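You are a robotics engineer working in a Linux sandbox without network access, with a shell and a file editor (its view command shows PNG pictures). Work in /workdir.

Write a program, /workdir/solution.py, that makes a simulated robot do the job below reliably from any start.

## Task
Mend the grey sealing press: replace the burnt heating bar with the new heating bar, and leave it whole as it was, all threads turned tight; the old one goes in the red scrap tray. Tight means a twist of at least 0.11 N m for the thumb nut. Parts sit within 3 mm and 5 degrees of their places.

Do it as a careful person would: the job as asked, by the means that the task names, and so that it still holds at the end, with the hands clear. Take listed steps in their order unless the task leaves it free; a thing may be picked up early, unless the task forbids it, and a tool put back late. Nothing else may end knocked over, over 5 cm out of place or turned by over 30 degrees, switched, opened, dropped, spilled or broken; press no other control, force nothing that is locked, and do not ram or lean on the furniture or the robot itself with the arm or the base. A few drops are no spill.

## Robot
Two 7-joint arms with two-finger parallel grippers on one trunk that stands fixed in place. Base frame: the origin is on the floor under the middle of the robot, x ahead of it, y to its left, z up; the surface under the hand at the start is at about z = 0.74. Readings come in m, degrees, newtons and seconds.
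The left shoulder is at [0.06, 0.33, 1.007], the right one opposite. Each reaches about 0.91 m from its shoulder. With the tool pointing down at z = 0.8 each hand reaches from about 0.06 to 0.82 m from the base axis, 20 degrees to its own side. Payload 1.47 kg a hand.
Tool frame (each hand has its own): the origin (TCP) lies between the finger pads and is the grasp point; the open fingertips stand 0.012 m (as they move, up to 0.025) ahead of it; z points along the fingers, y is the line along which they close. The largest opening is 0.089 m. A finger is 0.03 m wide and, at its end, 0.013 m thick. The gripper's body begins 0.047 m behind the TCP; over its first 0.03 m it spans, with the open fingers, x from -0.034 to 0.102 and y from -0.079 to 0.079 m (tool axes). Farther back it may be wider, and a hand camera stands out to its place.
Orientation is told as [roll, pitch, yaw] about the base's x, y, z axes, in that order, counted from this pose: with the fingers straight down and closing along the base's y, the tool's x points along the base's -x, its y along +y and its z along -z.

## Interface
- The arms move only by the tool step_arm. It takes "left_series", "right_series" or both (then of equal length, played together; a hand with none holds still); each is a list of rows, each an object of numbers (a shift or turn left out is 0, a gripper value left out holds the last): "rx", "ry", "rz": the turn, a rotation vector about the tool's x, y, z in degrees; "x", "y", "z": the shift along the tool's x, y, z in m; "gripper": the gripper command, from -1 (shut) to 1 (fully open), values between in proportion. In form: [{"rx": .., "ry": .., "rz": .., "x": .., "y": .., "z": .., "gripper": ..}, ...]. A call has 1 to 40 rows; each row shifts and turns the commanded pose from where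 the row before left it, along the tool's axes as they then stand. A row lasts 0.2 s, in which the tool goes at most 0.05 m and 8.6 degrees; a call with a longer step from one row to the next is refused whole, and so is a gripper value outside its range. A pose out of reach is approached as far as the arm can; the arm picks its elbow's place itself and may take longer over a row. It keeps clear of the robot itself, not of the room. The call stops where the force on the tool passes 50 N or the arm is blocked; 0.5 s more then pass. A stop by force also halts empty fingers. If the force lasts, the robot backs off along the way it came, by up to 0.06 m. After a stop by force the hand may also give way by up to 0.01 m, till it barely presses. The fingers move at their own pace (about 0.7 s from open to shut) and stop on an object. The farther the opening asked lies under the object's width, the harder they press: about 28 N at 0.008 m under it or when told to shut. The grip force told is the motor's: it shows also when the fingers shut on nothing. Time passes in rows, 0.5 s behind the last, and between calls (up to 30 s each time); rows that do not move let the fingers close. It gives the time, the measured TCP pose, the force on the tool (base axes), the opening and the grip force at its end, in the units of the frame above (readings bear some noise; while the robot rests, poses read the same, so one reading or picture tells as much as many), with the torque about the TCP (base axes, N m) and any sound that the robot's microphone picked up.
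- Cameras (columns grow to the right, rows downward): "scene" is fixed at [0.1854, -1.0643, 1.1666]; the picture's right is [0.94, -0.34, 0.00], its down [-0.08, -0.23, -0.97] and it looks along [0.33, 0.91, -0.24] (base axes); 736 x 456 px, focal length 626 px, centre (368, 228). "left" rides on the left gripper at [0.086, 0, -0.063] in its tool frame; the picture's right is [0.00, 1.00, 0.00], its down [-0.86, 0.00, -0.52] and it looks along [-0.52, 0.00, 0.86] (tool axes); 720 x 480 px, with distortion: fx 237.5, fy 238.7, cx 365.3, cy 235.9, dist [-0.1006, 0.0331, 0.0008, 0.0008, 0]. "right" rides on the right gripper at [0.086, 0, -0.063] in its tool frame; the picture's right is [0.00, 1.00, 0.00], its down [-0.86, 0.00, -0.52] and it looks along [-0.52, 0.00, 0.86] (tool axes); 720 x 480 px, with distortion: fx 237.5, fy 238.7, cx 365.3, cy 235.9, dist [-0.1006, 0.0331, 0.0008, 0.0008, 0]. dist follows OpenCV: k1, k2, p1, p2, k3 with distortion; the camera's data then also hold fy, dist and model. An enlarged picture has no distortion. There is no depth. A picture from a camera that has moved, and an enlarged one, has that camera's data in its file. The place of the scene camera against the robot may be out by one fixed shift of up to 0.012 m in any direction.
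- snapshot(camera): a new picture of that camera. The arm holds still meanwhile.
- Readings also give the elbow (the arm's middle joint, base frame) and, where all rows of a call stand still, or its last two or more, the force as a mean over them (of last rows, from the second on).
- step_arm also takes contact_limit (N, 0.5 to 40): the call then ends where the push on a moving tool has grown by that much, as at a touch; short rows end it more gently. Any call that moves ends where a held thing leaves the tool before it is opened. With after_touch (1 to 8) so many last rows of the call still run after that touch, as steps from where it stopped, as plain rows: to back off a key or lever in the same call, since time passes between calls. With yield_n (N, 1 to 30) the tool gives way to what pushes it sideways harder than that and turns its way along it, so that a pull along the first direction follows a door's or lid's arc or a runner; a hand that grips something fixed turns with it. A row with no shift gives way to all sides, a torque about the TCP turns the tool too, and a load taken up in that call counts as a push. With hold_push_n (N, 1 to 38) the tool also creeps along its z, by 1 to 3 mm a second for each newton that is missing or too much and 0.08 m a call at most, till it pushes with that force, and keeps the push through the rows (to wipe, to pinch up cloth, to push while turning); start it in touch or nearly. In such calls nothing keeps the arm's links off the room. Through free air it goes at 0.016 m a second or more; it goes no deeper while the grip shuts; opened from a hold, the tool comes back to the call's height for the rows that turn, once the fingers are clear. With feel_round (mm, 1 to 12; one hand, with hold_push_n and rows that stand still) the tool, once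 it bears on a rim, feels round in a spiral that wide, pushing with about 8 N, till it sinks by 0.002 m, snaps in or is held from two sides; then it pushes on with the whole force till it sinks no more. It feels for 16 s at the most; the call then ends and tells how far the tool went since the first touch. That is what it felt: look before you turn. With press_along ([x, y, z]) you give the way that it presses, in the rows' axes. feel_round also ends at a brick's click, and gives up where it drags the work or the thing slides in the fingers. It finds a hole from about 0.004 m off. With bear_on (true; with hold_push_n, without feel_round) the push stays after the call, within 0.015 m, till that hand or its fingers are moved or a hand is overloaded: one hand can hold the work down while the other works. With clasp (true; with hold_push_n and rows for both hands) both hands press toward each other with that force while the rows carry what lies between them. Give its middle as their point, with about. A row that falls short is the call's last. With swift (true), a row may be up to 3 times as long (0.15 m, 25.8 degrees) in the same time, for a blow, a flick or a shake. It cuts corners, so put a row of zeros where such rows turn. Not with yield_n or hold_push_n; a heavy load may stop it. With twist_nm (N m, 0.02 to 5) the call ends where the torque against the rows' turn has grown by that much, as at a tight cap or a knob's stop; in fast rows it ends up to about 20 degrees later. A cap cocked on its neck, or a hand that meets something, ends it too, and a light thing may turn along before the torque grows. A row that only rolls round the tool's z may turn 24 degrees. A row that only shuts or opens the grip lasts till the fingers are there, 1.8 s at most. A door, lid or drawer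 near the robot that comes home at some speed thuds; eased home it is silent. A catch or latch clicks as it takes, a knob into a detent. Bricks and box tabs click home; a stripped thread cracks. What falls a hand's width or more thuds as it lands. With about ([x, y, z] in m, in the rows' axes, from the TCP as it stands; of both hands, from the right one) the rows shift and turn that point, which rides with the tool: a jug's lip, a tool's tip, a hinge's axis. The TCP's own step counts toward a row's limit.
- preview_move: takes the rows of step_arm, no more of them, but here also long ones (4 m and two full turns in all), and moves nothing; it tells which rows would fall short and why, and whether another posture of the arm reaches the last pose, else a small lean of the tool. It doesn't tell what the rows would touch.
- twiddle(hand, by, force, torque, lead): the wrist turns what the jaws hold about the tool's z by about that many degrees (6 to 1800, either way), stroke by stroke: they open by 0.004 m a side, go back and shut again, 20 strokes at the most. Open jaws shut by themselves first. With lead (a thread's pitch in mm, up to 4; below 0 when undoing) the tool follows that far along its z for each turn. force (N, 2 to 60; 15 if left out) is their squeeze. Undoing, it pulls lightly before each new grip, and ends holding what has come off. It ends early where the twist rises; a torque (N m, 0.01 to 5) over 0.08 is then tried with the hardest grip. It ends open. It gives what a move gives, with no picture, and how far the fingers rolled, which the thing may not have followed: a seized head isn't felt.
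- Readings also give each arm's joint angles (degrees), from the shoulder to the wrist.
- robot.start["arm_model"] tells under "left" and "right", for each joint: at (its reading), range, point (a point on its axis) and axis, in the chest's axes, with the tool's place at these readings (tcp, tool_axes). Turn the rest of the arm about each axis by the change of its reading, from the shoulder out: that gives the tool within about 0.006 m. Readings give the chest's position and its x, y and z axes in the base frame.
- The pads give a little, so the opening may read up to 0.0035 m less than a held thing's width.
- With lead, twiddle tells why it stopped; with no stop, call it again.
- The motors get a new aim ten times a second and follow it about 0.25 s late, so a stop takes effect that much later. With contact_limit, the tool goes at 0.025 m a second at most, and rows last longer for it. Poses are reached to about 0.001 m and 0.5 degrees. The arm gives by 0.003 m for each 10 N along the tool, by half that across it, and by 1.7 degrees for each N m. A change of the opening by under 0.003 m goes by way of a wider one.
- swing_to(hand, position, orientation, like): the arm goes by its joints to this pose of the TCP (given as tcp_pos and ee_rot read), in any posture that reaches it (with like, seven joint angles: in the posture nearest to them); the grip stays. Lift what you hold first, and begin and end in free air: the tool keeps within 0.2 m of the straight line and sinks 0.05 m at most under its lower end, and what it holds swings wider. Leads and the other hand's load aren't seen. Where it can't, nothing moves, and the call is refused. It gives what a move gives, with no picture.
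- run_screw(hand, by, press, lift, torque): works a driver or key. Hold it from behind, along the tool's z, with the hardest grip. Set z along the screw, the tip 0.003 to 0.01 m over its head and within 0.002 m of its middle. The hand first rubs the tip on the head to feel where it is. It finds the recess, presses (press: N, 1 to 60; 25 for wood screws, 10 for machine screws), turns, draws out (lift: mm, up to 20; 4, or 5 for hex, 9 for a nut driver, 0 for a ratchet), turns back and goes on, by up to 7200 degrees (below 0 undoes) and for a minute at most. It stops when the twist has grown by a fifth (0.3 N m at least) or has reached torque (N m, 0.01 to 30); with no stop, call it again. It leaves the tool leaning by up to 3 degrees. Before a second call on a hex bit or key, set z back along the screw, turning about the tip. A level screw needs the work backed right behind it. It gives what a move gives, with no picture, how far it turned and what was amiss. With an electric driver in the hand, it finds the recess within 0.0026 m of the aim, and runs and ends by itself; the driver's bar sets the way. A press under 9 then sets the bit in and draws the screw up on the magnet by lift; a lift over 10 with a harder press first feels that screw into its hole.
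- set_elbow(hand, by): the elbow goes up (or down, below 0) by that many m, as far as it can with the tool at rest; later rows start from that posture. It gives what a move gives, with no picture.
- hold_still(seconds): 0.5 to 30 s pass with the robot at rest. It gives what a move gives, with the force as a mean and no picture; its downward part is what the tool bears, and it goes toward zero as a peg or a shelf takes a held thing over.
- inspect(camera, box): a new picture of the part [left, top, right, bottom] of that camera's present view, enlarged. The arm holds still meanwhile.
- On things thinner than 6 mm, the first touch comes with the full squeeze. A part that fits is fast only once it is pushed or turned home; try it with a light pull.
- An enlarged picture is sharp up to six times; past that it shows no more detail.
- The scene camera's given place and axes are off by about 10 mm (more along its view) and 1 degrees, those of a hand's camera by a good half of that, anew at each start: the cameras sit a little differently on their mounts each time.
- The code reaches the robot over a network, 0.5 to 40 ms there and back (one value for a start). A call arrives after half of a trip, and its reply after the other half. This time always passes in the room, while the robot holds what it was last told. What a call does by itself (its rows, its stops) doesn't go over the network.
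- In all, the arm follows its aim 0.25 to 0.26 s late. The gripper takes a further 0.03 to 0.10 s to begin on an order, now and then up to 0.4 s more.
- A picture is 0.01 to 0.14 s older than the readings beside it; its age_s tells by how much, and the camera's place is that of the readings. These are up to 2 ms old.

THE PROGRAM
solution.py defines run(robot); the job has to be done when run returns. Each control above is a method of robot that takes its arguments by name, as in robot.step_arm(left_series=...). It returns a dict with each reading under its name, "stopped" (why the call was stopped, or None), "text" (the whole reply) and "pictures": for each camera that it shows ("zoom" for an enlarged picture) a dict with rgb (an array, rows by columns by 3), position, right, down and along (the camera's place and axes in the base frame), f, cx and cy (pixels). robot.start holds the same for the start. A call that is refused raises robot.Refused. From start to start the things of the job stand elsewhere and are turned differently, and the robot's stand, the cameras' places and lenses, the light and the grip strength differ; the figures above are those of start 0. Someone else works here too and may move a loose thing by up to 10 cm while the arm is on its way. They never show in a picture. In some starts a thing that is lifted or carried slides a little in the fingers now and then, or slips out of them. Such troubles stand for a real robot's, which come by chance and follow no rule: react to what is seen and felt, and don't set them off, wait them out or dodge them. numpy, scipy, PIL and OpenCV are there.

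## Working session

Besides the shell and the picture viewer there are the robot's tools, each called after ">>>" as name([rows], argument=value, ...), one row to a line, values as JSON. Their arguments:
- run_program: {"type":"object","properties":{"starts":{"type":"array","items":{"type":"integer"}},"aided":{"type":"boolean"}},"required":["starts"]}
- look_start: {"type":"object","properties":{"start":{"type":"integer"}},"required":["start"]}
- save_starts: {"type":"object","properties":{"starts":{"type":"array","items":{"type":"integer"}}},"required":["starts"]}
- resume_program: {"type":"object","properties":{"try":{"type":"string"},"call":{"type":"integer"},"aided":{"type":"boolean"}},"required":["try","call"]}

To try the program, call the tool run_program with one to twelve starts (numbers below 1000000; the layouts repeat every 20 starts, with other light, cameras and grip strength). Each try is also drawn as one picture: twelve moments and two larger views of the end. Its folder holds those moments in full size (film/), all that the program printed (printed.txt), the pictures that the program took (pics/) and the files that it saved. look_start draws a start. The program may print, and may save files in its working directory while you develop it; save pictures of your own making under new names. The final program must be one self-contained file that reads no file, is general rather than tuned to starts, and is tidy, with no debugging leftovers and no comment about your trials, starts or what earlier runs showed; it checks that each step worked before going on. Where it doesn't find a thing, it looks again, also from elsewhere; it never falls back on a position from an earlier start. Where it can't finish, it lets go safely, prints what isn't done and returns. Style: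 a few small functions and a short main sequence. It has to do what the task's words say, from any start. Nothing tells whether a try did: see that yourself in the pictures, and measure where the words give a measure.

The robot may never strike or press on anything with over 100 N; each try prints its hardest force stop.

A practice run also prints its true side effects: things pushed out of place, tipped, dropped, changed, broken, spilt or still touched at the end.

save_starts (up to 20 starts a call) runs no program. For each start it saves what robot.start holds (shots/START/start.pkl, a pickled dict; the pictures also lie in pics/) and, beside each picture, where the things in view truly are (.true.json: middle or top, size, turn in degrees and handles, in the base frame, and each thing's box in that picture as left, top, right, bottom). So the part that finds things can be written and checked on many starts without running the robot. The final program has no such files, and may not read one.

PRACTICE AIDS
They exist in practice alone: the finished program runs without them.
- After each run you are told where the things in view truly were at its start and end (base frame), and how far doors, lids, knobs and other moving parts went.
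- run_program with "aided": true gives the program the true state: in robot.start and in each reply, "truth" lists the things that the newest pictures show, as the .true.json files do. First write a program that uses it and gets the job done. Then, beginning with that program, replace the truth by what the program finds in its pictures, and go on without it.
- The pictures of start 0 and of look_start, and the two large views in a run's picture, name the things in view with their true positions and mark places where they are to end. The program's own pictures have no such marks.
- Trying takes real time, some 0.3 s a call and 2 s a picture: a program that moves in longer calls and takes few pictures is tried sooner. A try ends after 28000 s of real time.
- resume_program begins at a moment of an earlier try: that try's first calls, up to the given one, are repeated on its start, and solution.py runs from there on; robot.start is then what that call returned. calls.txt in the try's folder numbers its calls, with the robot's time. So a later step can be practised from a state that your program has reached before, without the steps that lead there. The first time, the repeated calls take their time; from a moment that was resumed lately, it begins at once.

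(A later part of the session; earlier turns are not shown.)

```bash
cd /workdir; ls; wc -l src/*.py; cat src/a_geom.py src/b_view.py
```

```text
dev
ev.sh
lg.sh
m.png
m_scene0.png
m_scene1.png
mk.sh
mont.py
pics
runs
shots
solution.py
src
src_018
src_023
src_024
src_029
src_031
src_031pre
src_033
src_036
start0
summ.py
xmk.sh
   72 src/a_geom.py
  249 src/b_view.py
  163 src/c_parts.py
  218 src/d_hand.py
  682 src/e_job.py
 1384 total
"""Replaces the burnt heating bar of the sealing press.

The press is a stack: body, heating bar on two pins, cloth cover on two studs, two thumb nuts, arm in its forks.
The parts are found with the hand cameras, which are calibrated on their own fingers, and are seated by touch.
"""
import itertools
from dataclasses import dataclass

import cv2
import numpy as np
from scipy.spatial.transform import Rotation

UP = np.array([0.0, 0.0, 1.0])
TABLE = 0.74
RANDOM = np.random.default_rng(0)


# ---------------------------------------------------------------- poses (4 x 4 matrices)

def pose(x=0.0, y=0.0, z=0.0, yaw=0.0):
    return rigid([x, y, z], Rotation.from_euler("z", yaw, degrees=True).as_matrix())


def rigid(position, axes):
    return np.vstack([np.column_stack([axes, position]), [0, 0, 0, 1]])


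def nudge(step):
    """The pose for a shift and a rotation vector."""
    return rigid(step[:3], Rotation.from_rotvec(step[3:]).as_matrix())


def leaning(roll=0.0, pitch=0.0):
    return nudge(np.radians([0, 0, 0, roll, pitch, 0]))


def levelled(frame):
    return pose(*frame[:3, 3], yaw_of(frame))


def between(a, b):
    """The shift and rotation vector that lead from pose a to pose b, in a's axes."""
    change = np.linalg.inv(a) @ b
    return np.r_[change[:3, 3], Rotation.from_matrix(change[:3, :3]).as_rotvec()]


def stages(start, end, pace, turn):
    """Poses on the straight way to an end, at most pace (m) and turn (degrees) apart."""
    way = between(start, end)
    count = int(max(np.linalg.norm(way[:3]) / pace, np.degrees(np.linalg.norm(way[3:])) / turn)) + 1
    return [start @ nudge(way * (i + 1) / count) for i in range(count)]


def carried(frame, points):
    return np.asarray(points) @ frame[:3, :3].T + frame[:3, 3]


def yaw_of(frame):
    return np.degrees(np.arctan2(frame[1, 0], frame[0, 0]))


def apart(a, b):
    """The level distance between two poses."""
    return np.linalg.norm(a[:2, 3] - b[:2, 3])


def unit(vectors):
    return vectors / np.linalg.norm(vectors, axis=-1, keepdims=True)


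def lattice(xs, ys, zs):
    return np.array([(x, y, z) for x in xs for y in ys for z in zs], float)


# ---------------------------------------------------------------- pictures

SHADES = {  # each is low on the bare bench and near 1 on its material
    "brass": lambda r, g, b: (g - b) / np.clip(g, 0.3, 0.8) / 0.6,
    "cloth": lambda r, g, b: np.minimum((r - b) / (r + 0.1), 2 * (g - b) / (g + 0.1)) / 0.36,
    "red": lambda r, g, b: (r - 1.3 * g) / (r + 0.1) / 0.35,
    "black": lambda r, g, b: (0.66 - np.maximum(r, g)) / 0.4,
    "pale": lambda r, g, b: (g - 0.8) / 0.6,
    "dim": lambda r, g, b: (1.1 - r) / 0.6,
    "green": lambda r, g, b: (g - r) / (g + 0.1) / 0.04,
}


def bench_colour(rgb):
    pixels = rgb.reshape(-1, 3).astype(float)
    grey = (pixels.max(axis=1) < 1.25 * pixels.min(axis=1)) & (pixels.min(axis=1) > 0.6 * np.median(pixels))
    return np.median(pixels[grey], axis=0)


class View:
    """An undistorted picture, white-balanced on the bench, and its camera's pose."""

    def __init__(self, picture, camera, tint):
        self.rgb = (picture["rgb"] / tint).astype(np.float32)
        self.camera, self.eye = camera, camera[:3, 3]
        self.focal = picture["f"]
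        self.centre = np.array([picture["cx"], picture["cy"]]) - 0.5
        self.clear = np.ones(self.rgb.shape[:2], np.float32)

    def pixels(self, points):
        local = carried(np.linalg.inv(self.camera), points)
        return (self.centre + self.focal * local[..., :2] / np.maximum(local[..., 2:], 0.005)).astype(np.float32)

    def hide(self, points):
        cv2.fillConvexPoly(self.clear, cv2.convexHull(self.pixels(points).astype(np.int32)), 0)

    def colours(self, points):
        """The colours at a 2-D array of points, and which of these are in sight."""
        at = self.pixels(points)
        rgb, clear = (cv2.remap(layer, at, None, cv2.INTER_LINEAR) for layer in (self.rgb, self.clear))
        return rgb, clear > 0.99

    def shade(self, name, points):
        rgb, seen = self.colours(points)
        return np.clip(SHADES[name](*np.moveaxis(rgb, -1, 0)), 0, 1), seen


def mean_shade(shade, views, points):
    """A shade at a 2-D array of points, as the mean of the views that see each."""
    values, seen = zip(*(view.shade(shade, points) for view in views))
    return np.sum(np.multiply(values, seen), axis=0) / np.maximum(np.sum(seen, axis=0, dtype=np.float32), 1)


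# ---------------------------------------------------------------- fits to close pictures

@dataclass
class Outline:
    """Points on an edge, run anticlockwise round a shade."""
    shade: str
    points: np.ndarray
    tangents: np.ndarray
    wall: float = 0.0  # the height of the side below the edge
    rounding: float = 0.0  # the radius by which the surface stands off from the points


def lines(shade, segments, **options):
    segments = np.array(segments, float)
    points = np.concatenate([np.linspace(start, end, 24) for start, end in segments])
    return Outline(shade, points, np.repeat(unit(segments[:, 1] - segments[:, 0]), 24, axis=0), **options)


def sides(shade, back, front, y, z, **options):
    return lines(shade, [[(back, -y, z), (front, -y, z)], [(front, y, z), (back, y, z)]], **options)


def ends(shade, back, front, y, z, **options):
    return lines(shade, [[(back, y, z), (back, -y, z)], [(front, -y, z), (front, y, z)]], **options)


def ring(x, radius, z, count):
    angles = np.linspace(0, 2 * np.pi, count, endpoint=False)
    return np.column_stack([x + radius * np.cos(angles), radius * np.sin(angles), np.full(count, z)])


def circle(shade, x, radius, z, **options):
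    return Outline(shade, ring(x, radius, z, 32), np.cross(UP, ring(0, 1, 0, 32)), **options)


def edges(outline, frame, view, reach):
    """Look across the outline for its edge: the points in sight, the ways across, the offsets, the contrasts."""
    points, tangents = carried(frame, outline.points), outline.tangents @ frame[:3, :3].T
    facing = np.sum(np.cross(tangents, frame[:3, 2]) * (view.eye - points), axis=1) > 0
    points = points - np.outer(facing * outline.wall, frame[:3, 2])
    across = unit(np.cross(points - view.eye, tangents))
    points = points + outline.rounding * across
    offsets = np.linspace(-1.5 * reach, 1.5 * reach, 61)
    profile, seen = view.shade(outline.shade, points[:, None] + offsets[:, None] * across[:, None])
    fall = cv2.filter2D(profile, -1, np.array([[1, 2, 2, 1, 0, -1, -2, -2, -1]]) / 6)[:, 10:-10]
    near = fall >= 0.7 * fall.max(axis=1, keepdims=True)
    near &= np.abs(np.arange(41) - fall.argmax(axis=1)[:, None]) < 8
    offset = np.sum(near * fall * offsets[10:-10], axis=1) / np.maximum(np.sum(near * fall, axis=1), 1e-6)
    seen = seen[:, 10:-10].all(axis=1)
    return points[seen], across[seen], offset[seen], fall.max(axis=1)[seen]


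def agreement(outlines, frame, views):
    """The share of its points in sight that lie on an edge, as the mean of the outlines."""
    shares = []
    for outline in outlines:
        _, _, offset, contrast = map(np.concatenate, zip(*(edges(outline, frame, view, 0.002) for view in views)))
        shares.append(np.sum((np.abs(offset) < 0.0009) & (contrast > 0.08)) / max(len(offset), 16))
    return np.mean(shares)


def fit(outlines, views, start, freedom, reach):
    """Shift and turn a frame, by about its freedom (m, degrees), till its outlines lie on edges within reach."""
    stiffness = 0.0003 / np.maximum(np.r_[freedom[:3], np.radians(freedom[3:])], 1e-7)
    frame = start
    for reach in np.r_[reach, np.geomspace(reach, 0.001, 6), 0.001]:
        found = [edges(outline, frame, view, reach) for view in views for outline in outlines]
        points, across, offset, contrast = map(np.concatenate, zip(*found))
        slopes = np.hstack([across @ frame[:3, :3], np.cross(points - frame[:3, 3], across) @ frame[:3, :3]])
        step = np.zeros(6)
        for scale in (1.0, 0.5, 0.25, 0.15, 0.15):
            miss = offset - slopes @ step
            weight = np.clip(contrast / 0.2, 0, 1) / (1 + (miss / (scale * reach)) ** 2)
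            step = np.linalg.solve(slopes.T * weight @ slopes + np.diag(stiffness ** 2),
                                   slopes.T * weight @ offset - stiffness ** 2 * between(start, frame))
        frame = frame @ nudge(step)
    return frame


def best_fit(outlines, views, start, freedom):
    """Of the fits to nearer and to farther edges, the one that agrees best."""
    frames = [fit(outlines, views, start, freedom, reach) for reach in (0.002, 0.005, 0.01)]
    return max(frames, key=lambda frame: agreement(outlines, frame, views))


def roughness(views, frame, half_side):
    """How much the brightness varies from millimetre to millimetre over a square, in the calmest view."""
    span = np.arange(-half_side, half_side, 0.001)
    points = carried(frame, lattice(span, span, [0])).reshape(len(span), -1, 3)
    return min(np.hypot(*np.gradient(np.log(view.colours(points)[0][..., 0] + 0.02))).mean() for view in views)


def likeness(marks, views, positions, axes):
    """How well the views show all of the marks, for each of many frames."""
    contrasts = []
    for shade, on, off in marks:
        points = positions[:, None] + np.vstack([on, off]) @ axes.transpose(0, 2, 1)
        values = mean_shade(shade, views, points)
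        contrasts.append(values[:, :len(on)].mean(axis=1) - values[:, len(on):].mean(axis=1))
    return np.prod(np.maximum(contrasts, 0.01), axis=0) ** (1 / len(marks))


def home_in(marks, views, guess, overhang):
    """The likeliest frame for marks that may slope, found by drawing ever closer samples: its score and the frame."""
    mean = np.r_[guess[:3, 3], np.radians(yaw_of(guess)), 0]
    spread = np.diag(np.r_[[0.005 + 0.1 * overhang] * 3, 0.013 / (overhang + 0.013), 0.2] ** 2)
    for count in (6000, 3000, *[600] * 12):
        samples = RANDOM.multivariate_normal(mean, spread, count)
        samples[:, 4] = np.clip(samples[:, 4], -0.7, 0.7)
        samples[:, 2] = np.maximum(samples[:, 2], TABLE + overhang * np.abs(np.sin(samples[:, 4])))
        scores = likeness(marks, views, samples[:, :3], Rotation.from_euler("ZY", samples[:, 3:]).as_matrix())
        best = np.argsort(scores)[-40:]
        mean, spread = samples[best].mean(axis=0), 1.5 * np.cov(samples[best].T)
    return scores[best].mean(), rigid(mean[:3], Rotation.from_euler("ZY", mean[3:]).as_matrix())


# ---------------------------------------------------------------- charts of the bench, from wide pictures

CELL = 0.002
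GRID = np.array([lattice([x], np.arange(-0.56, 0.44, CELL), [0]) for x in np.arange(0.24, 0.78, CELL)])


def distances(point):
    return np.linalg.norm(GRID[..., :2] - point[:2], axis=-1)


def cells_of(points):
    return np.round((points - GRID[0, 0])[..., :2] / CELL).astype(np.int32)


def read_off(chart, points):
    cells = np.clip(cells_of(points), 0, np.array(chart.shape) - 1)
    return chart[cells[..., 0], cells[..., 1]]


def covered(points):
    """A chart of what lies within the hull of some points."""
    hull = cv2.convexHull(cells_of(points)[:, ::-1].copy())
    return cv2.fillConvexPoly(np.zeros(GRID.shape[:2], np.uint8), hull, 1) > 0


def widened(chart, margin):
    return cv2.dilate(chart.astype(np.float32), np.ones([2 * round(margin / CELL) + 1] * 2))


def clearance(free):
    """A chart of how far it is to the nearest cell that is not free."""
    return cv2.distanceTransform(np.pad(np.uint8(free), 1), cv2.DIST_L2, 5)[1:-1, 1:-1] * CELL


def shifted(chart, offsets):
    """For each offset, the chart as read that far from each of its cells."""
    cells = np.round(offsets[:, :2] / CELL).astype(int)
    margin, (rows, columns) = np.abs(cells).max(), chart.shape
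    padded = np.pad(chart, margin)
    return [padded[i:i + rows, j:j + columns] for i, j in cells + margin]


def best_frame(score, yaws, z):
    """The highest score in the charts that a function gives for some yaws, and its frame."""
    best, cell, yaw = max((chart.max(), chart.argmax(), yaw) for yaw, chart in zip(yaws, map(score, yaws)))
    return best, pose(*GRID.reshape(-1, 3)[cell, :2], z, yaw)


def search(marks, period, views, z, bias, contrast=1.0):
    """Where something that lies at a height shows all of its marks best: the score and the frame."""
    charts = [mean_shade(shade, views, GRID + UP * (z + on[0, 2])) for shade, on, _ in marks]

    def mean(chart, yaw, points):
        return sum(shifted(chart, carried(pose(yaw=yaw), points))) / len(points)

    def score(yaw):
        contrasts = [mean(chart, yaw, on) - mean(chart, yaw, off) for chart, (_, on, off) in zip(charts, marks)]
        return np.min(contrasts, axis=0) / contrast + bias

    return best_frame(score, range(0, period, 3) if period > 90 else [0], z)


def bare_table(views):
    """Charts of where the grey bench lies bare, and the wooden table beside it."""
    bench, wood = np.zeros((2, *GRID.shape[:2]), bool)
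    for view in views:
        rgb, seen = view.colours(GRID + UP * TABLE)
        r, g, b = np.moveaxis(cv2.GaussianBlur(rgb, (0, 0), 1) + 0.01, -1, 0)
        smooth = np.hypot(*np.gradient(np.log(g))) < 0.02
        bench |= wide_patches(seen & smooth & (np.abs(r / b - 1) < 0.12) & (g > 0.7))
        wood |= wide_patches(seen & (np.abs(r / g - 1.25) < 0.22) & (np.abs(b / g - 0.65) < 0.18) & (g > 0.55))
    return bench, wood


def wide_patches(chart):
    opened = cv2.morphologyEx(chart.astype(np.uint8), cv2.MORPH_OPEN, np.ones((7, 7)))
    _, labels, stats, _ = cv2.connectedComponentsWithStats(opened, connectivity=4)
    return (labels > 0) & (stats[labels, cv2.CC_STAT_AREA] * CELL ** 2 > 0.015)
```

```bash
cd /workdir; cat src/c_parts.py
```

```text
# ---------------------------------------------------------------- the parts

@dataclass(eq=False)
class Lie:
    """How a part looks when it has fallen on its side or back, in a frame under its middle."""
    roll: int  # from upright
    width: float
    contrast: float  # the likeness to expect of its marks
    marks: list


@dataclass(eq=False)
class Shape:
    """A part's looks and measures, in a frame at the middle of its underside whose x runs along it."""
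    outlines: list  # edges to fit in close pictures
    marks: list  # a shade, points that have it and points that don't: to find the part in wide pictures
    sights: list  # x and radius of what the close pictures take in
    extent: tuple  # back, front, half width, height
    period: int = 180  # it looks the same after a turn by so many degrees
    trust: float = 0.8  # the agreement of its outlines that shows it to be there, upright
    width: float = 0.0  # between the fingers
    grip: float = 0.03  # the TCP's height when it is grasped
    play: float = 0.0  # on its seat
    lies: tuple = ()

    def spine(self):
        back, front, half_width, _ = self.extent
        return lattice(np.linspace(back + half_width, front - half_width, 21), [0], [0])

    def flanks(self):
        back, front, half_width, _ = self.extent
        return lattice(np.linspace(back, front, 2 + int((front - back) / 0.02)), (-half_width, half_width), [0])

    def turns(self):
        return [pose(yaw=yaw) for yaw in range(0, 360, self.period)]

    def misfit(self, frame, goal):
        """How far its ends are from where they should be."""
        tips = self.spine()[[0, -1]]
        gaps = [carried(frame @ turn, tips) - carried(goal, tips) for turn in self.turns()]
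        return np.linalg.norm(gaps, axis=-1).max(axis=1).min()


@dataclass(eq=False)
class Part:
    name: str
    shape: Shape
    levels: tuple  # the heights at which it may stand
    support: "Part" = None  # what it belongs on in the end
    place: np.ndarray = None  # and where, in the frame of that
    frame: np.ndarray = None  # where it was last seen
    lie: Lie = None  # how it lay then, if not upright
    parking: np.ndarray = None  # where it is to lie meanwhile
    tried: tuple = ()  # where the fingers have been at it since it was last picked up
    raked: tuple = ()  # its frame and lie before the stroke that was to shift it, if that was the last thing done

    def seat(self):
        return self.support.frame @ self.place

    def goal(self):
        return self.seat() if self.parking is None else self.parking

    def aloft(self):
        """Whether it lies on the press, or on something else that is high."""
        return self.frame[2, 3] > TABLE + 0.02

    def opening(self):
        return (self.lie or self.shape).width + 0.014

    def repeats(self, at):
        """How often about the same pose has been tried."""
        return sum(np.linalg.norm((at - old)[:3, 3]) < 0.005 and abs(at[:, 0] @ old[:, 0]) > 0.9 for old in self.tried)


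def corners(frame, extent):
    back, front, half_width, height = extent
    return carried(frame, lattice((back, front), (-half_width, half_width), (0, height)))


def spot(x, radius, margin, z):
    return "brass", ring(x, radius, z, 6), ring(x, radius + margin, z, 10)


def eyelet(x):
    return "brass", ring(x, 0.003, 0.009, 6), lattice(np.linspace(0.6 * x, 0.88 * x, 4), [0], [0.009])


def strip(shade, back, front, y, z):
    xs = np.linspace(back + 0.005, front - 0.005, 7)
    beside = lattice(xs, (-y - 0.008, y + 0.008), [z])
    beyond = lattice((back - 0.008, front + 0.008), np.linspace(-y, y, 5), [z])
    return shade, lattice(xs, (0.005 - y, y - 0.005), [z]), np.vstack([beside, beyond])


def band(shade, back, front, y, z, middle=0.0):
    """Like a strip, but with its points close to the edges."""
    xs, ys = np.linspace(back + 0.003, front - 0.003, 7), middle + y * np.array([-0.6, 0.6])
    beside = lattice(xs, (middle - y - 0.004, middle + y + 0.004), [z])
    beyond = lattice((back - 0.005, front + 0.005), ys, [z])
    return shade, lattice(xs, ys, [z]), np.vstack([beside, beyond])


def joined(mark, on, off):
    return mark[0], np.vstack([mark[1], on]), np.vstack([mark[2], off])


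BODY = 0.792  # the top of the press's body, whose frame lies there, with x toward the forks
PIN, STUD, FORK = 0.082, 0.116, 0.17  # along the press
NUT_TIGHT, NUT_LOOSE, ARM_SEAT = 0.003, 0.008, 0.012  # above the body
HANDLE, KNURL = dict(wall=0.008, rounding=0.0087), dict(wall=0.0102, rounding=0.0007)
TABS = (-0.122, -0.108, 0.108, 0.122)  # along the cover
NUT_FLANK = np.vstack([lattice((-0.004, 0, 0.004), (-0.0098, 0.0098), [0.011]),  # knurls and collar, seen from the side
                       lattice([0.0095], (-0.006, 0, 0.006), [0.011])])
NUT_SURROUNDS = (np.vstack([lattice((-0.0095, 0.0155), (-0.007, 0, 0.007), [0.011]),
                            lattice([0.0105], (-0.011, 0.011), [0.011])]), lattice([0], (-0.015, 0.015), [0.011]))

ARM = Shape(
    outlines=[sides("black", -0.135, -0.07, 0.01, 0.0371, **HANDLE),
              ends("black", -0.141, -0.064, 0.009, 0.0371, **HANDLE)],
    marks=[strip("black", -0.147, -0.057, 0.018, 0.04),
           ("green", lattice(np.linspace(-0.03, 0.12, 8), (-0.006, 0.006), [0.033]), ring(-0.2, 0.02, 0.033, 8))],
    sights=[(-0.1, 0.055)], extent=(-0.15, 0.185, 0.019, 0.045), period=360, trust=0.72, width=0.031, grip=0.034,
    lies=(Lie(180, 0.036, 0.7, [band("black", -0.148, -0.11, 0.018, 0.015), band("red", -0.095, 0.095, 0.0095, 0.042)]),
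          *(Lie(90 * side, 0.039, 0.6, [band("black", -0.148, -0.057, 0.014, 0.028, -side * 0.01),
                                        band("green", -0.05, 0.185, 0.012, 0.03, -side * 0.005)]) for side in (-1, 1))))
COVER = Shape(
    outlines=[sides("cloth", -0.093, 0.093, 0.0115, 0.0117), ends("cloth", -0.0978, 0.0978, 0.009, 0.0117)],
    marks=[strip("cloth", -0.098, 0.098, 0.012, 0.012)],
    sights=[(-0.085, 0.035), (0.085, 0.035)], extent=(-0.129, 0.129, 0.013, 0.012),
    trust=0.88, width=0.0253, grip=0.0275, play=0.0015,
    lies=(Lie(180, 0.025, 0.95, [band("cloth", -0.096, 0.096, 0.009, 0.007)]),
          Lie(90, 0.012, 0.5, [joined(band("pale", -0.098, 0.098, 0.006, 0.025),
                                      lattice(TABS, [0.0048], [0.024]), lattice(TABS, [-0.0048], [0.024]))])))
NEW_BAR, OLD_BAR = (Shape(
    outlines=[circle("brass", x, 0.005, 0.0094) for x in (-PIN, PIN)],
    marks=[eyelet(-PIN), eyelet(PIN), strip(shade, -0.07, 0.07, 0.008, 0.009)],
    sights=[(-PIN, 0.02), (PIN, 0.02)], extent=(-0.092, 0.092, 0.007, 0.009), width=0.0139, grip=0.027, play=0.001,
    lies=(Lie(90, 0.014, 0.6, [band(shade, -0.092, 0.092, 0.006, 0.011)]),)) for shade in ("pale", "dim"))
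NUT = Shape(
    outlines=[circle("brass", 0, 0.0106, 0.0148, **KNURL)],
    marks=[spot(0, 0.006, 0.016, 0.012)],
    sights=[(0, 0.025)], extent=(-0.012, 0.012, 0.012, 0.016), period=10, trust=0.65, width=0.0225, grip=0.0315,
    lies=(Lie(180, 0.023, 0.8, [("brass", ring(0, 0.01, 0.006, 16), ring(0, 0.0155, 0.006, 16))]),
          Lie(90, 0.023, 0.8, [("brass", NUT_FLANK, around) for around in NUT_SURROUNDS])))
TRAY = Shape(
    outlines=[sides("red", -0.105, 0.105, 0.0424, 0.021, wall=0.016),
              ends("red", -0.1224, 0.1224, 0.028, 0.021, wall=0.016)],
    marks=[strip("red", -0.125, 0.125, 0.046, 0.015)],
    sights=[(-0.085, 0.07), (0.085, 0.07)], extent=(-0.123, 0.123, 0.043, 0.022))
PINS = Shape(  # what shows where the press stands when it is bare
    outlines=[circle("brass", x, 0.002, 0.006, wall=0.006) for x in (-PIN, PIN)],
    marks=[spot(x, 0.001, 0.007, 0.003) for x in (-PIN, PIN)],
    sights=NEW_BAR.sights, extent=NEW_BAR.extent)
NUTS = Shape(  # and when its nuts are on
    outlines=[circle("brass", x, 0.0106, NUT_TIGHT + 0.0148, **KNURL) for x in (-STUD, STUD)],
    marks=[spot(x, 0.006, 0.016, NUT_TIGHT + 0.012) for x in (-STUD, STUD)],
    sights=[(-STUD, 0.025), (STUD, 0.025)], extent=COVER.extent)
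PRESS_BLOCKS = ((-0.148, 0.187, 0.041, 0), (-0.11, -0.09, 0.047, -0.015),  # body, knob
                (0.157, 0.187, 0.028, 0.047),  # forks
                (-0.119, -0.113, 0.003, 0.012), (0.113, 0.119, 0.003, 0.012))  # studs
CARD, TRAY_FLOOR = (-0.06, 0.06, 0.025, 0.012), (-0.118, 0.118, 0.038, 0.004)
```

```bash
cd /workdir; cat src/d_hand.py
```

```text
# ---------------------------------------------------------------- the hands

class Trouble(Exception):
    """A step did not work."""


OPEN = 0.089
TIP = 0.0265  # the fingertips' reach past the TCP, when they are nearly shut
KNUCKLE = 0.058  # how far the fingers' links stand out to each side, just above the TCP
REACH = 0.705  # from the shoulder, level, at the height of travel
TRAVEL = 0.90  # the TCP's height at which the fingers clear everything on the bench
HOME_JOINTS = [-22, -31, 0, 130, 0, 81, -142]
TOOL_AXES = np.array([-1, 1, -1, -1, 1, -1])  # a hand's frame here has z up and x the way its camera looks
CAMERA_AXES = Rotation.from_matrix([[0, 0.8559, 0.5172], [1, 0, 0], [0, 0.5172, -0.8559]])
MOUNT = rigid([-0.086, 0, 0.063], CAMERA_AXES.as_matrix())
WIDE_BOX, FINGER_BOXES = (120, 0, 600, 320), ((20, 260, 350, 480), (380, 260, 710, 480))
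FINGER_EDGES = np.array([  # the silhouette of one open finger, as its camera sees it
    [(-16.41, 51.11, 2.45), (-15.96, 51.36, -9.05)], [(-8.83, 57.82, 26.06), (-8.15, 58.2, 8.06)],
    [(-15.63, 51.18, -10.12), (-15.57, 46.99, -10.18)], [(-10.99, 44.56, -10.9), (10.99, 44.32, -10.43)],
    [(13.86, 44.34, -6.0), (13.85, 44.33, 22.0)], [(-8.9, 70.98, 41.74), (-9.04, 64.12, 35.11)]]) / 1000
FINGERS = [lines("black", FINGER_EDGES), lines("black", FINGER_EDGES[:, ::-1] * [1, -1, 1])]


def gripper_underside(opening):
    """Points on what of a hand may meet things below it, in its frame."""
    along, pad = np.linspace(-0.015, 0.015, 4), opening / 2
    half = np.vstack([
        lattice(along, (pad - 0.007, pad, pad + 0.007), [-TIP]),  # fingertip, and its way in
        lattice(along, [pad + 0.014], [-0.017]),  # finger
        lattice((-0.01, 0.01), np.linspace(0.03, KNUCKLE, 4), [0.012]),  # links
        lattice((-0.007, 0.007), (0.07, 0.088), [0.044]), lattice((-0.025, 0.025), (0.01, 0.03, 0.05), [0.047]),  # body
        lattice((-0.108, -0.09, -0.07, 0.057), [0.015], [0.066]),  # camera
        lattice(4 * along, (0.02, 0.06), (0.14, 0.2))])  # wrist
    return np.vstack([half, half * [1, -1, 1]])


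class Hand:
    def __init__(self, robot, side):
        self.robot, self.side, self.sign = robot, side, 1 if side == "left" else -1
        self.shoulder = np.array([0.06, 0.33 * self.sign])
        self.lens = robot.start["pictures"][side]
        self.mount, self.tint = MOUNT, None
        self.part, self.held, self.thickness = None, None, None  # what it holds, its frame in the hand's, the opening
        self.read(robot.start)
        self.aim = self.pose

    def read(self, reply):
        position, angles, self.force, self.width, self.joints = (
            np.array(reply[f"{self.side}_{name}"])
            for name in ("tcp_pos", "ee_rot", "contact_force", "gripper_width", "joint angles"))
        self.pose = rigid(position, Rotation.from_euler("xyz", angles, degrees=True).as_matrix())

    def play(self, steps, **options):
        """Play steps (shift and rotation vector each); returns why they were stopped, if they were."""
        rows = [dict(zip(("x", "y", "z", "rx", "ry", "rz"), (np.r_[s[:3], np.degrees(s[3:])] * TOOL_AXES).tolist()))
                for s in steps]
        reply = self.robot.step_arm(**{f"{self.side}_series": rows}, **options)
        self.read(reply)
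        for step in steps:
            self.aim = self.aim @ nudge(step)
        if reply["stopped"] or "hold_push_n" in options:
            self.aim = self.pose
        if self.part and self.width < 0.4 * self.thickness:
            lost, self.part, self.aim = self.part, None, self.pose
            lost.frame = self.pose @ self.held
            raise Trouble(f"the {lost.name} slipped out of the {self.side} hand")
        return reply["stopped"]

    def grip(self, width):
        self.read(self.robot.step_arm(**{f"{self.side}_series": [{"gripper": 2 * width / OPEN - 1}]}))

    def shut_on(self, part):
        """Shut the fingers, and check that they have the part and nothing besides."""
        self.grip(0)
        width = (part.lie or part.shape).width
        if not (0.005 if part.lie else width - 0.004) < self.width < width + 0.004:
            raise Trouble(f"the fingers missed the {part.name}")

    def hold(self, part, frame):
        """Note that the fingers hold a part that has a frame."""
        self.part, self.thickness = part, self.width
        self.held = np.linalg.inv(rigid(self.pose[:3, 3], self.aim[:3, :3])) @ frame
        self.held[1, 3] = 0

    def rest(self):
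        self.read(self.robot.hold_still(seconds=0.5))

    def slide(self, *targets, pace=0.04, roll=8.0, **options):
        """Go straight from pose to pose, by pace (m) or roll (degrees) a row; returns why it was stopped, if it was."""
        path = [self.aim]
        for target in targets:
            way = between(path[-1], target)
            turn = roll if np.abs(way[:5]).max() < 1e-6 else min(roll, 8.0)
            path += stages(path[-1], target, pace, turn)
        steps = [between(a, b) for a, b in zip(path, path[1:])]
        for first in range(0, len(steps), 40):
            if stopped := self.play(steps[first:first + 40], **options):
                return stopped
        return None

    def go(self, *targets, **options):
        stopped = self.slide(*targets, **options)
        if stopped or np.linalg.norm(between(self.pose, targets[-1])[:3]) > 0.008:
            self.aim = self.pose
            raise Trouble(f"the {self.side} hand fell short: {stopped or 'out of reach'}")

    def settle(self, target, within=0.0005):
        """Go to a pose nearby, and take out what the joints' friction leaves."""
        for _ in range(6):
            self.go(target, pace=0.01)
            miss = between(self.pose, target)
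            if max(np.abs(miss[:3]).max(), 0.1 * abs(miss[5])) < within:
                break
            self.aim = self.aim @ nudge(0.5 * between(self.aim, self.pose))

    def wind(self, frame):
        """A yaw, counted the way in which this wrist can turn far."""
        return (self.sign * yaw_of(frame) + 30) % 360 - 30

    def span(self, points):
        """How far the arm stretches to have its wrist over points; far across the chest it needs more."""
        across = np.maximum(-self.sign * points[..., 1] - 0.18, 0)
        return np.linalg.norm(points[..., :2] - self.shoulder, axis=-1) + across

    def reach(self, frame):
        return self.span(carried(frame, 0.2 * UP))

    def nearest(self, frame):
        """A pose, drawn toward the shoulder till it is in easy reach."""
        return pose(*unit(self.shoulder - frame[:2, 3]) * max(0, self.reach(frame) + 0.015 - REACH)) @ frame

    def reaches(self, frame):
        return self.reach(frame) < REACH + 0.03

    def strain(self, frame):
        reach = self.reach(frame)
        return max(reach, 0.7 - reach) + (not self.reaches(frame)) + abs(self.wind(frame) - 80) / 4000

    def rise(self):
        if (height := TRAVEL - self.aim[2, 3]) > 0.005:
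            self.go(pose(z=height / 2) @ self.aim, self.nearest(pose(z=height) @ self.aim), pace=0.02)

    def route(self, target):
        """Poses that lead to a target and make wide turns well short of what stands behind the press."""
        first, last = (np.array([min(end[0, 3], 0.5), *end[1:3, 3], self.wind(end)]) for end in (self.aim, target))
        turn = abs(last[3] - first[3])
        stations = np.linspace(first, last, 2 + int(turn / 150)) if turn > 30 else []
        return [pose(x, y, z, self.sign * wind) for x, y, z, wind in stations] + [target]

    def travel(self, target):
        """Rise and cross over to above a pose."""
        self.rise()
        target = self.nearest(pose(z=max(0, TRAVEL - target[2, 3])) @ target)
        if np.linalg.norm(between(self.aim, target)) > 0.005:
            self.go(*self.route(target))
            self.aim = self.aim @ nudge(0.3 * between(self.aim, self.pose))

    def withdraw(self):
        """Go aside, and there bring back an elbow that has wandered."""
        home = pose(0.36, 0.45 * self.sign, 1.06, 60 * self.sign)
        try:
            self.travel(home)
        except Trouble:  # a joint at its end may keep the hand from turning
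            self.slide(*(rigid([*end[:2, 3], home[2, 3]], self.aim[:3, :3]) for end in (self.aim, home)))
        if abs(self.joints[2]) > 20 or np.linalg.norm(between(self.pose, home)) > 0.1:
            try:
                self.read(self.robot.swing_to(hand=self.side, position=home[:3, 3].tolist(),
                                              orientation=[0, 0, yaw_of(home)], like=HOME_JOINTS))
            except self.robot.Refused:
                self.read(self.robot.set_elbow(hand=self.side, by=-0.15))
            self.aim = self.pose

    def picture(self, box):
        picture = self.robot.inspect(camera=self.side, box=[int(side) for side in box])["pictures"]["zoom"]
        axes = Rotation.from_matrix(np.column_stack([picture[name] for name in ("right", "down", "along")]))
        self.pose = rigid(self.pose[:3, 3], axes.as_matrix() @ MOUNT[:3, :3].T)
        return picture

    def calibrate(self, station):
        """Find how the camera sits on the hand from its open fingers, seen against two backgrounds."""
        pictures = [self.picture(box) for box in FINGER_BOXES]
        self.travel(station)
        self.rest()
        self.tint = bench_colour(self.picture(WIDE_BOX)["rgb"])
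        views = [View(picture, MOUNT, self.tint) for picture in pictures + [self.picture(box) for box in FINGER_BOXES]]
        fingers = pose()
        for reach in (0.012, 0.002):
            fingers = fit(FINGERS, views, fingers, [0.01] * 3 + [2] * 3, reach)
        if agreement(FINGERS, fingers, views) < 0.75:
            raise Trouble(f"the {self.side} camera does not make out its fingers")
        self.mount = np.linalg.inv(fingers) @ MOUNT

    def view(self, box):
        """An enlarged picture of a box of the camera's view, with what the gripper hides marked."""
        view = View(self.picture(box), self.pose @ self.mount, self.tint)
        pad, tip = self.width / 2, 0.027 - 22 * (self.width / 2) ** 2.36
        blocks = [lattice((-0.034, 0.1), (-0.06, 0.06), (0.047, 0.06))]
        for side in (-1, 1):
            blocks.append(lattice((-0.016, 0.016), (side * pad, side * (pad + 0.011)), (-tip, 0.047)))
            blocks.append(lattice((-0.016, 0.016), (side * (pad + 0.005), side * (pad + 0.03)), (0.037 - tip, 0.047)))
        for block in blocks:
            view.hide(carried(self.pose, block))
        return view

    def close_views(self, shape, frame, sights):
        """Enlarged views of places along a part."""
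        self.rest()
        views = []
        for along, radius in sights:
            x, y, depth = carried(np.linalg.inv(self.pose @ self.mount) @ frame, [along, 0, shape.extent[3]])
            spread = (x * x + y * y) / depth ** 2
            scale = self.lens["f"] * (1 + self.lens["dist"][0] * spread + self.lens["dist"][1] * spread ** 2) / depth
            half = np.clip(scale * radius * np.sqrt(1 + spread), 40, 240) * np.array([1.5, 1])
            middle = np.clip([self.lens["cx"] + scale * x, self.lens["cy"] + scale * y], half, [720, 480] - half)
            views.append(self.view([*(middle - half), *(middle + half)]))
        return views
```

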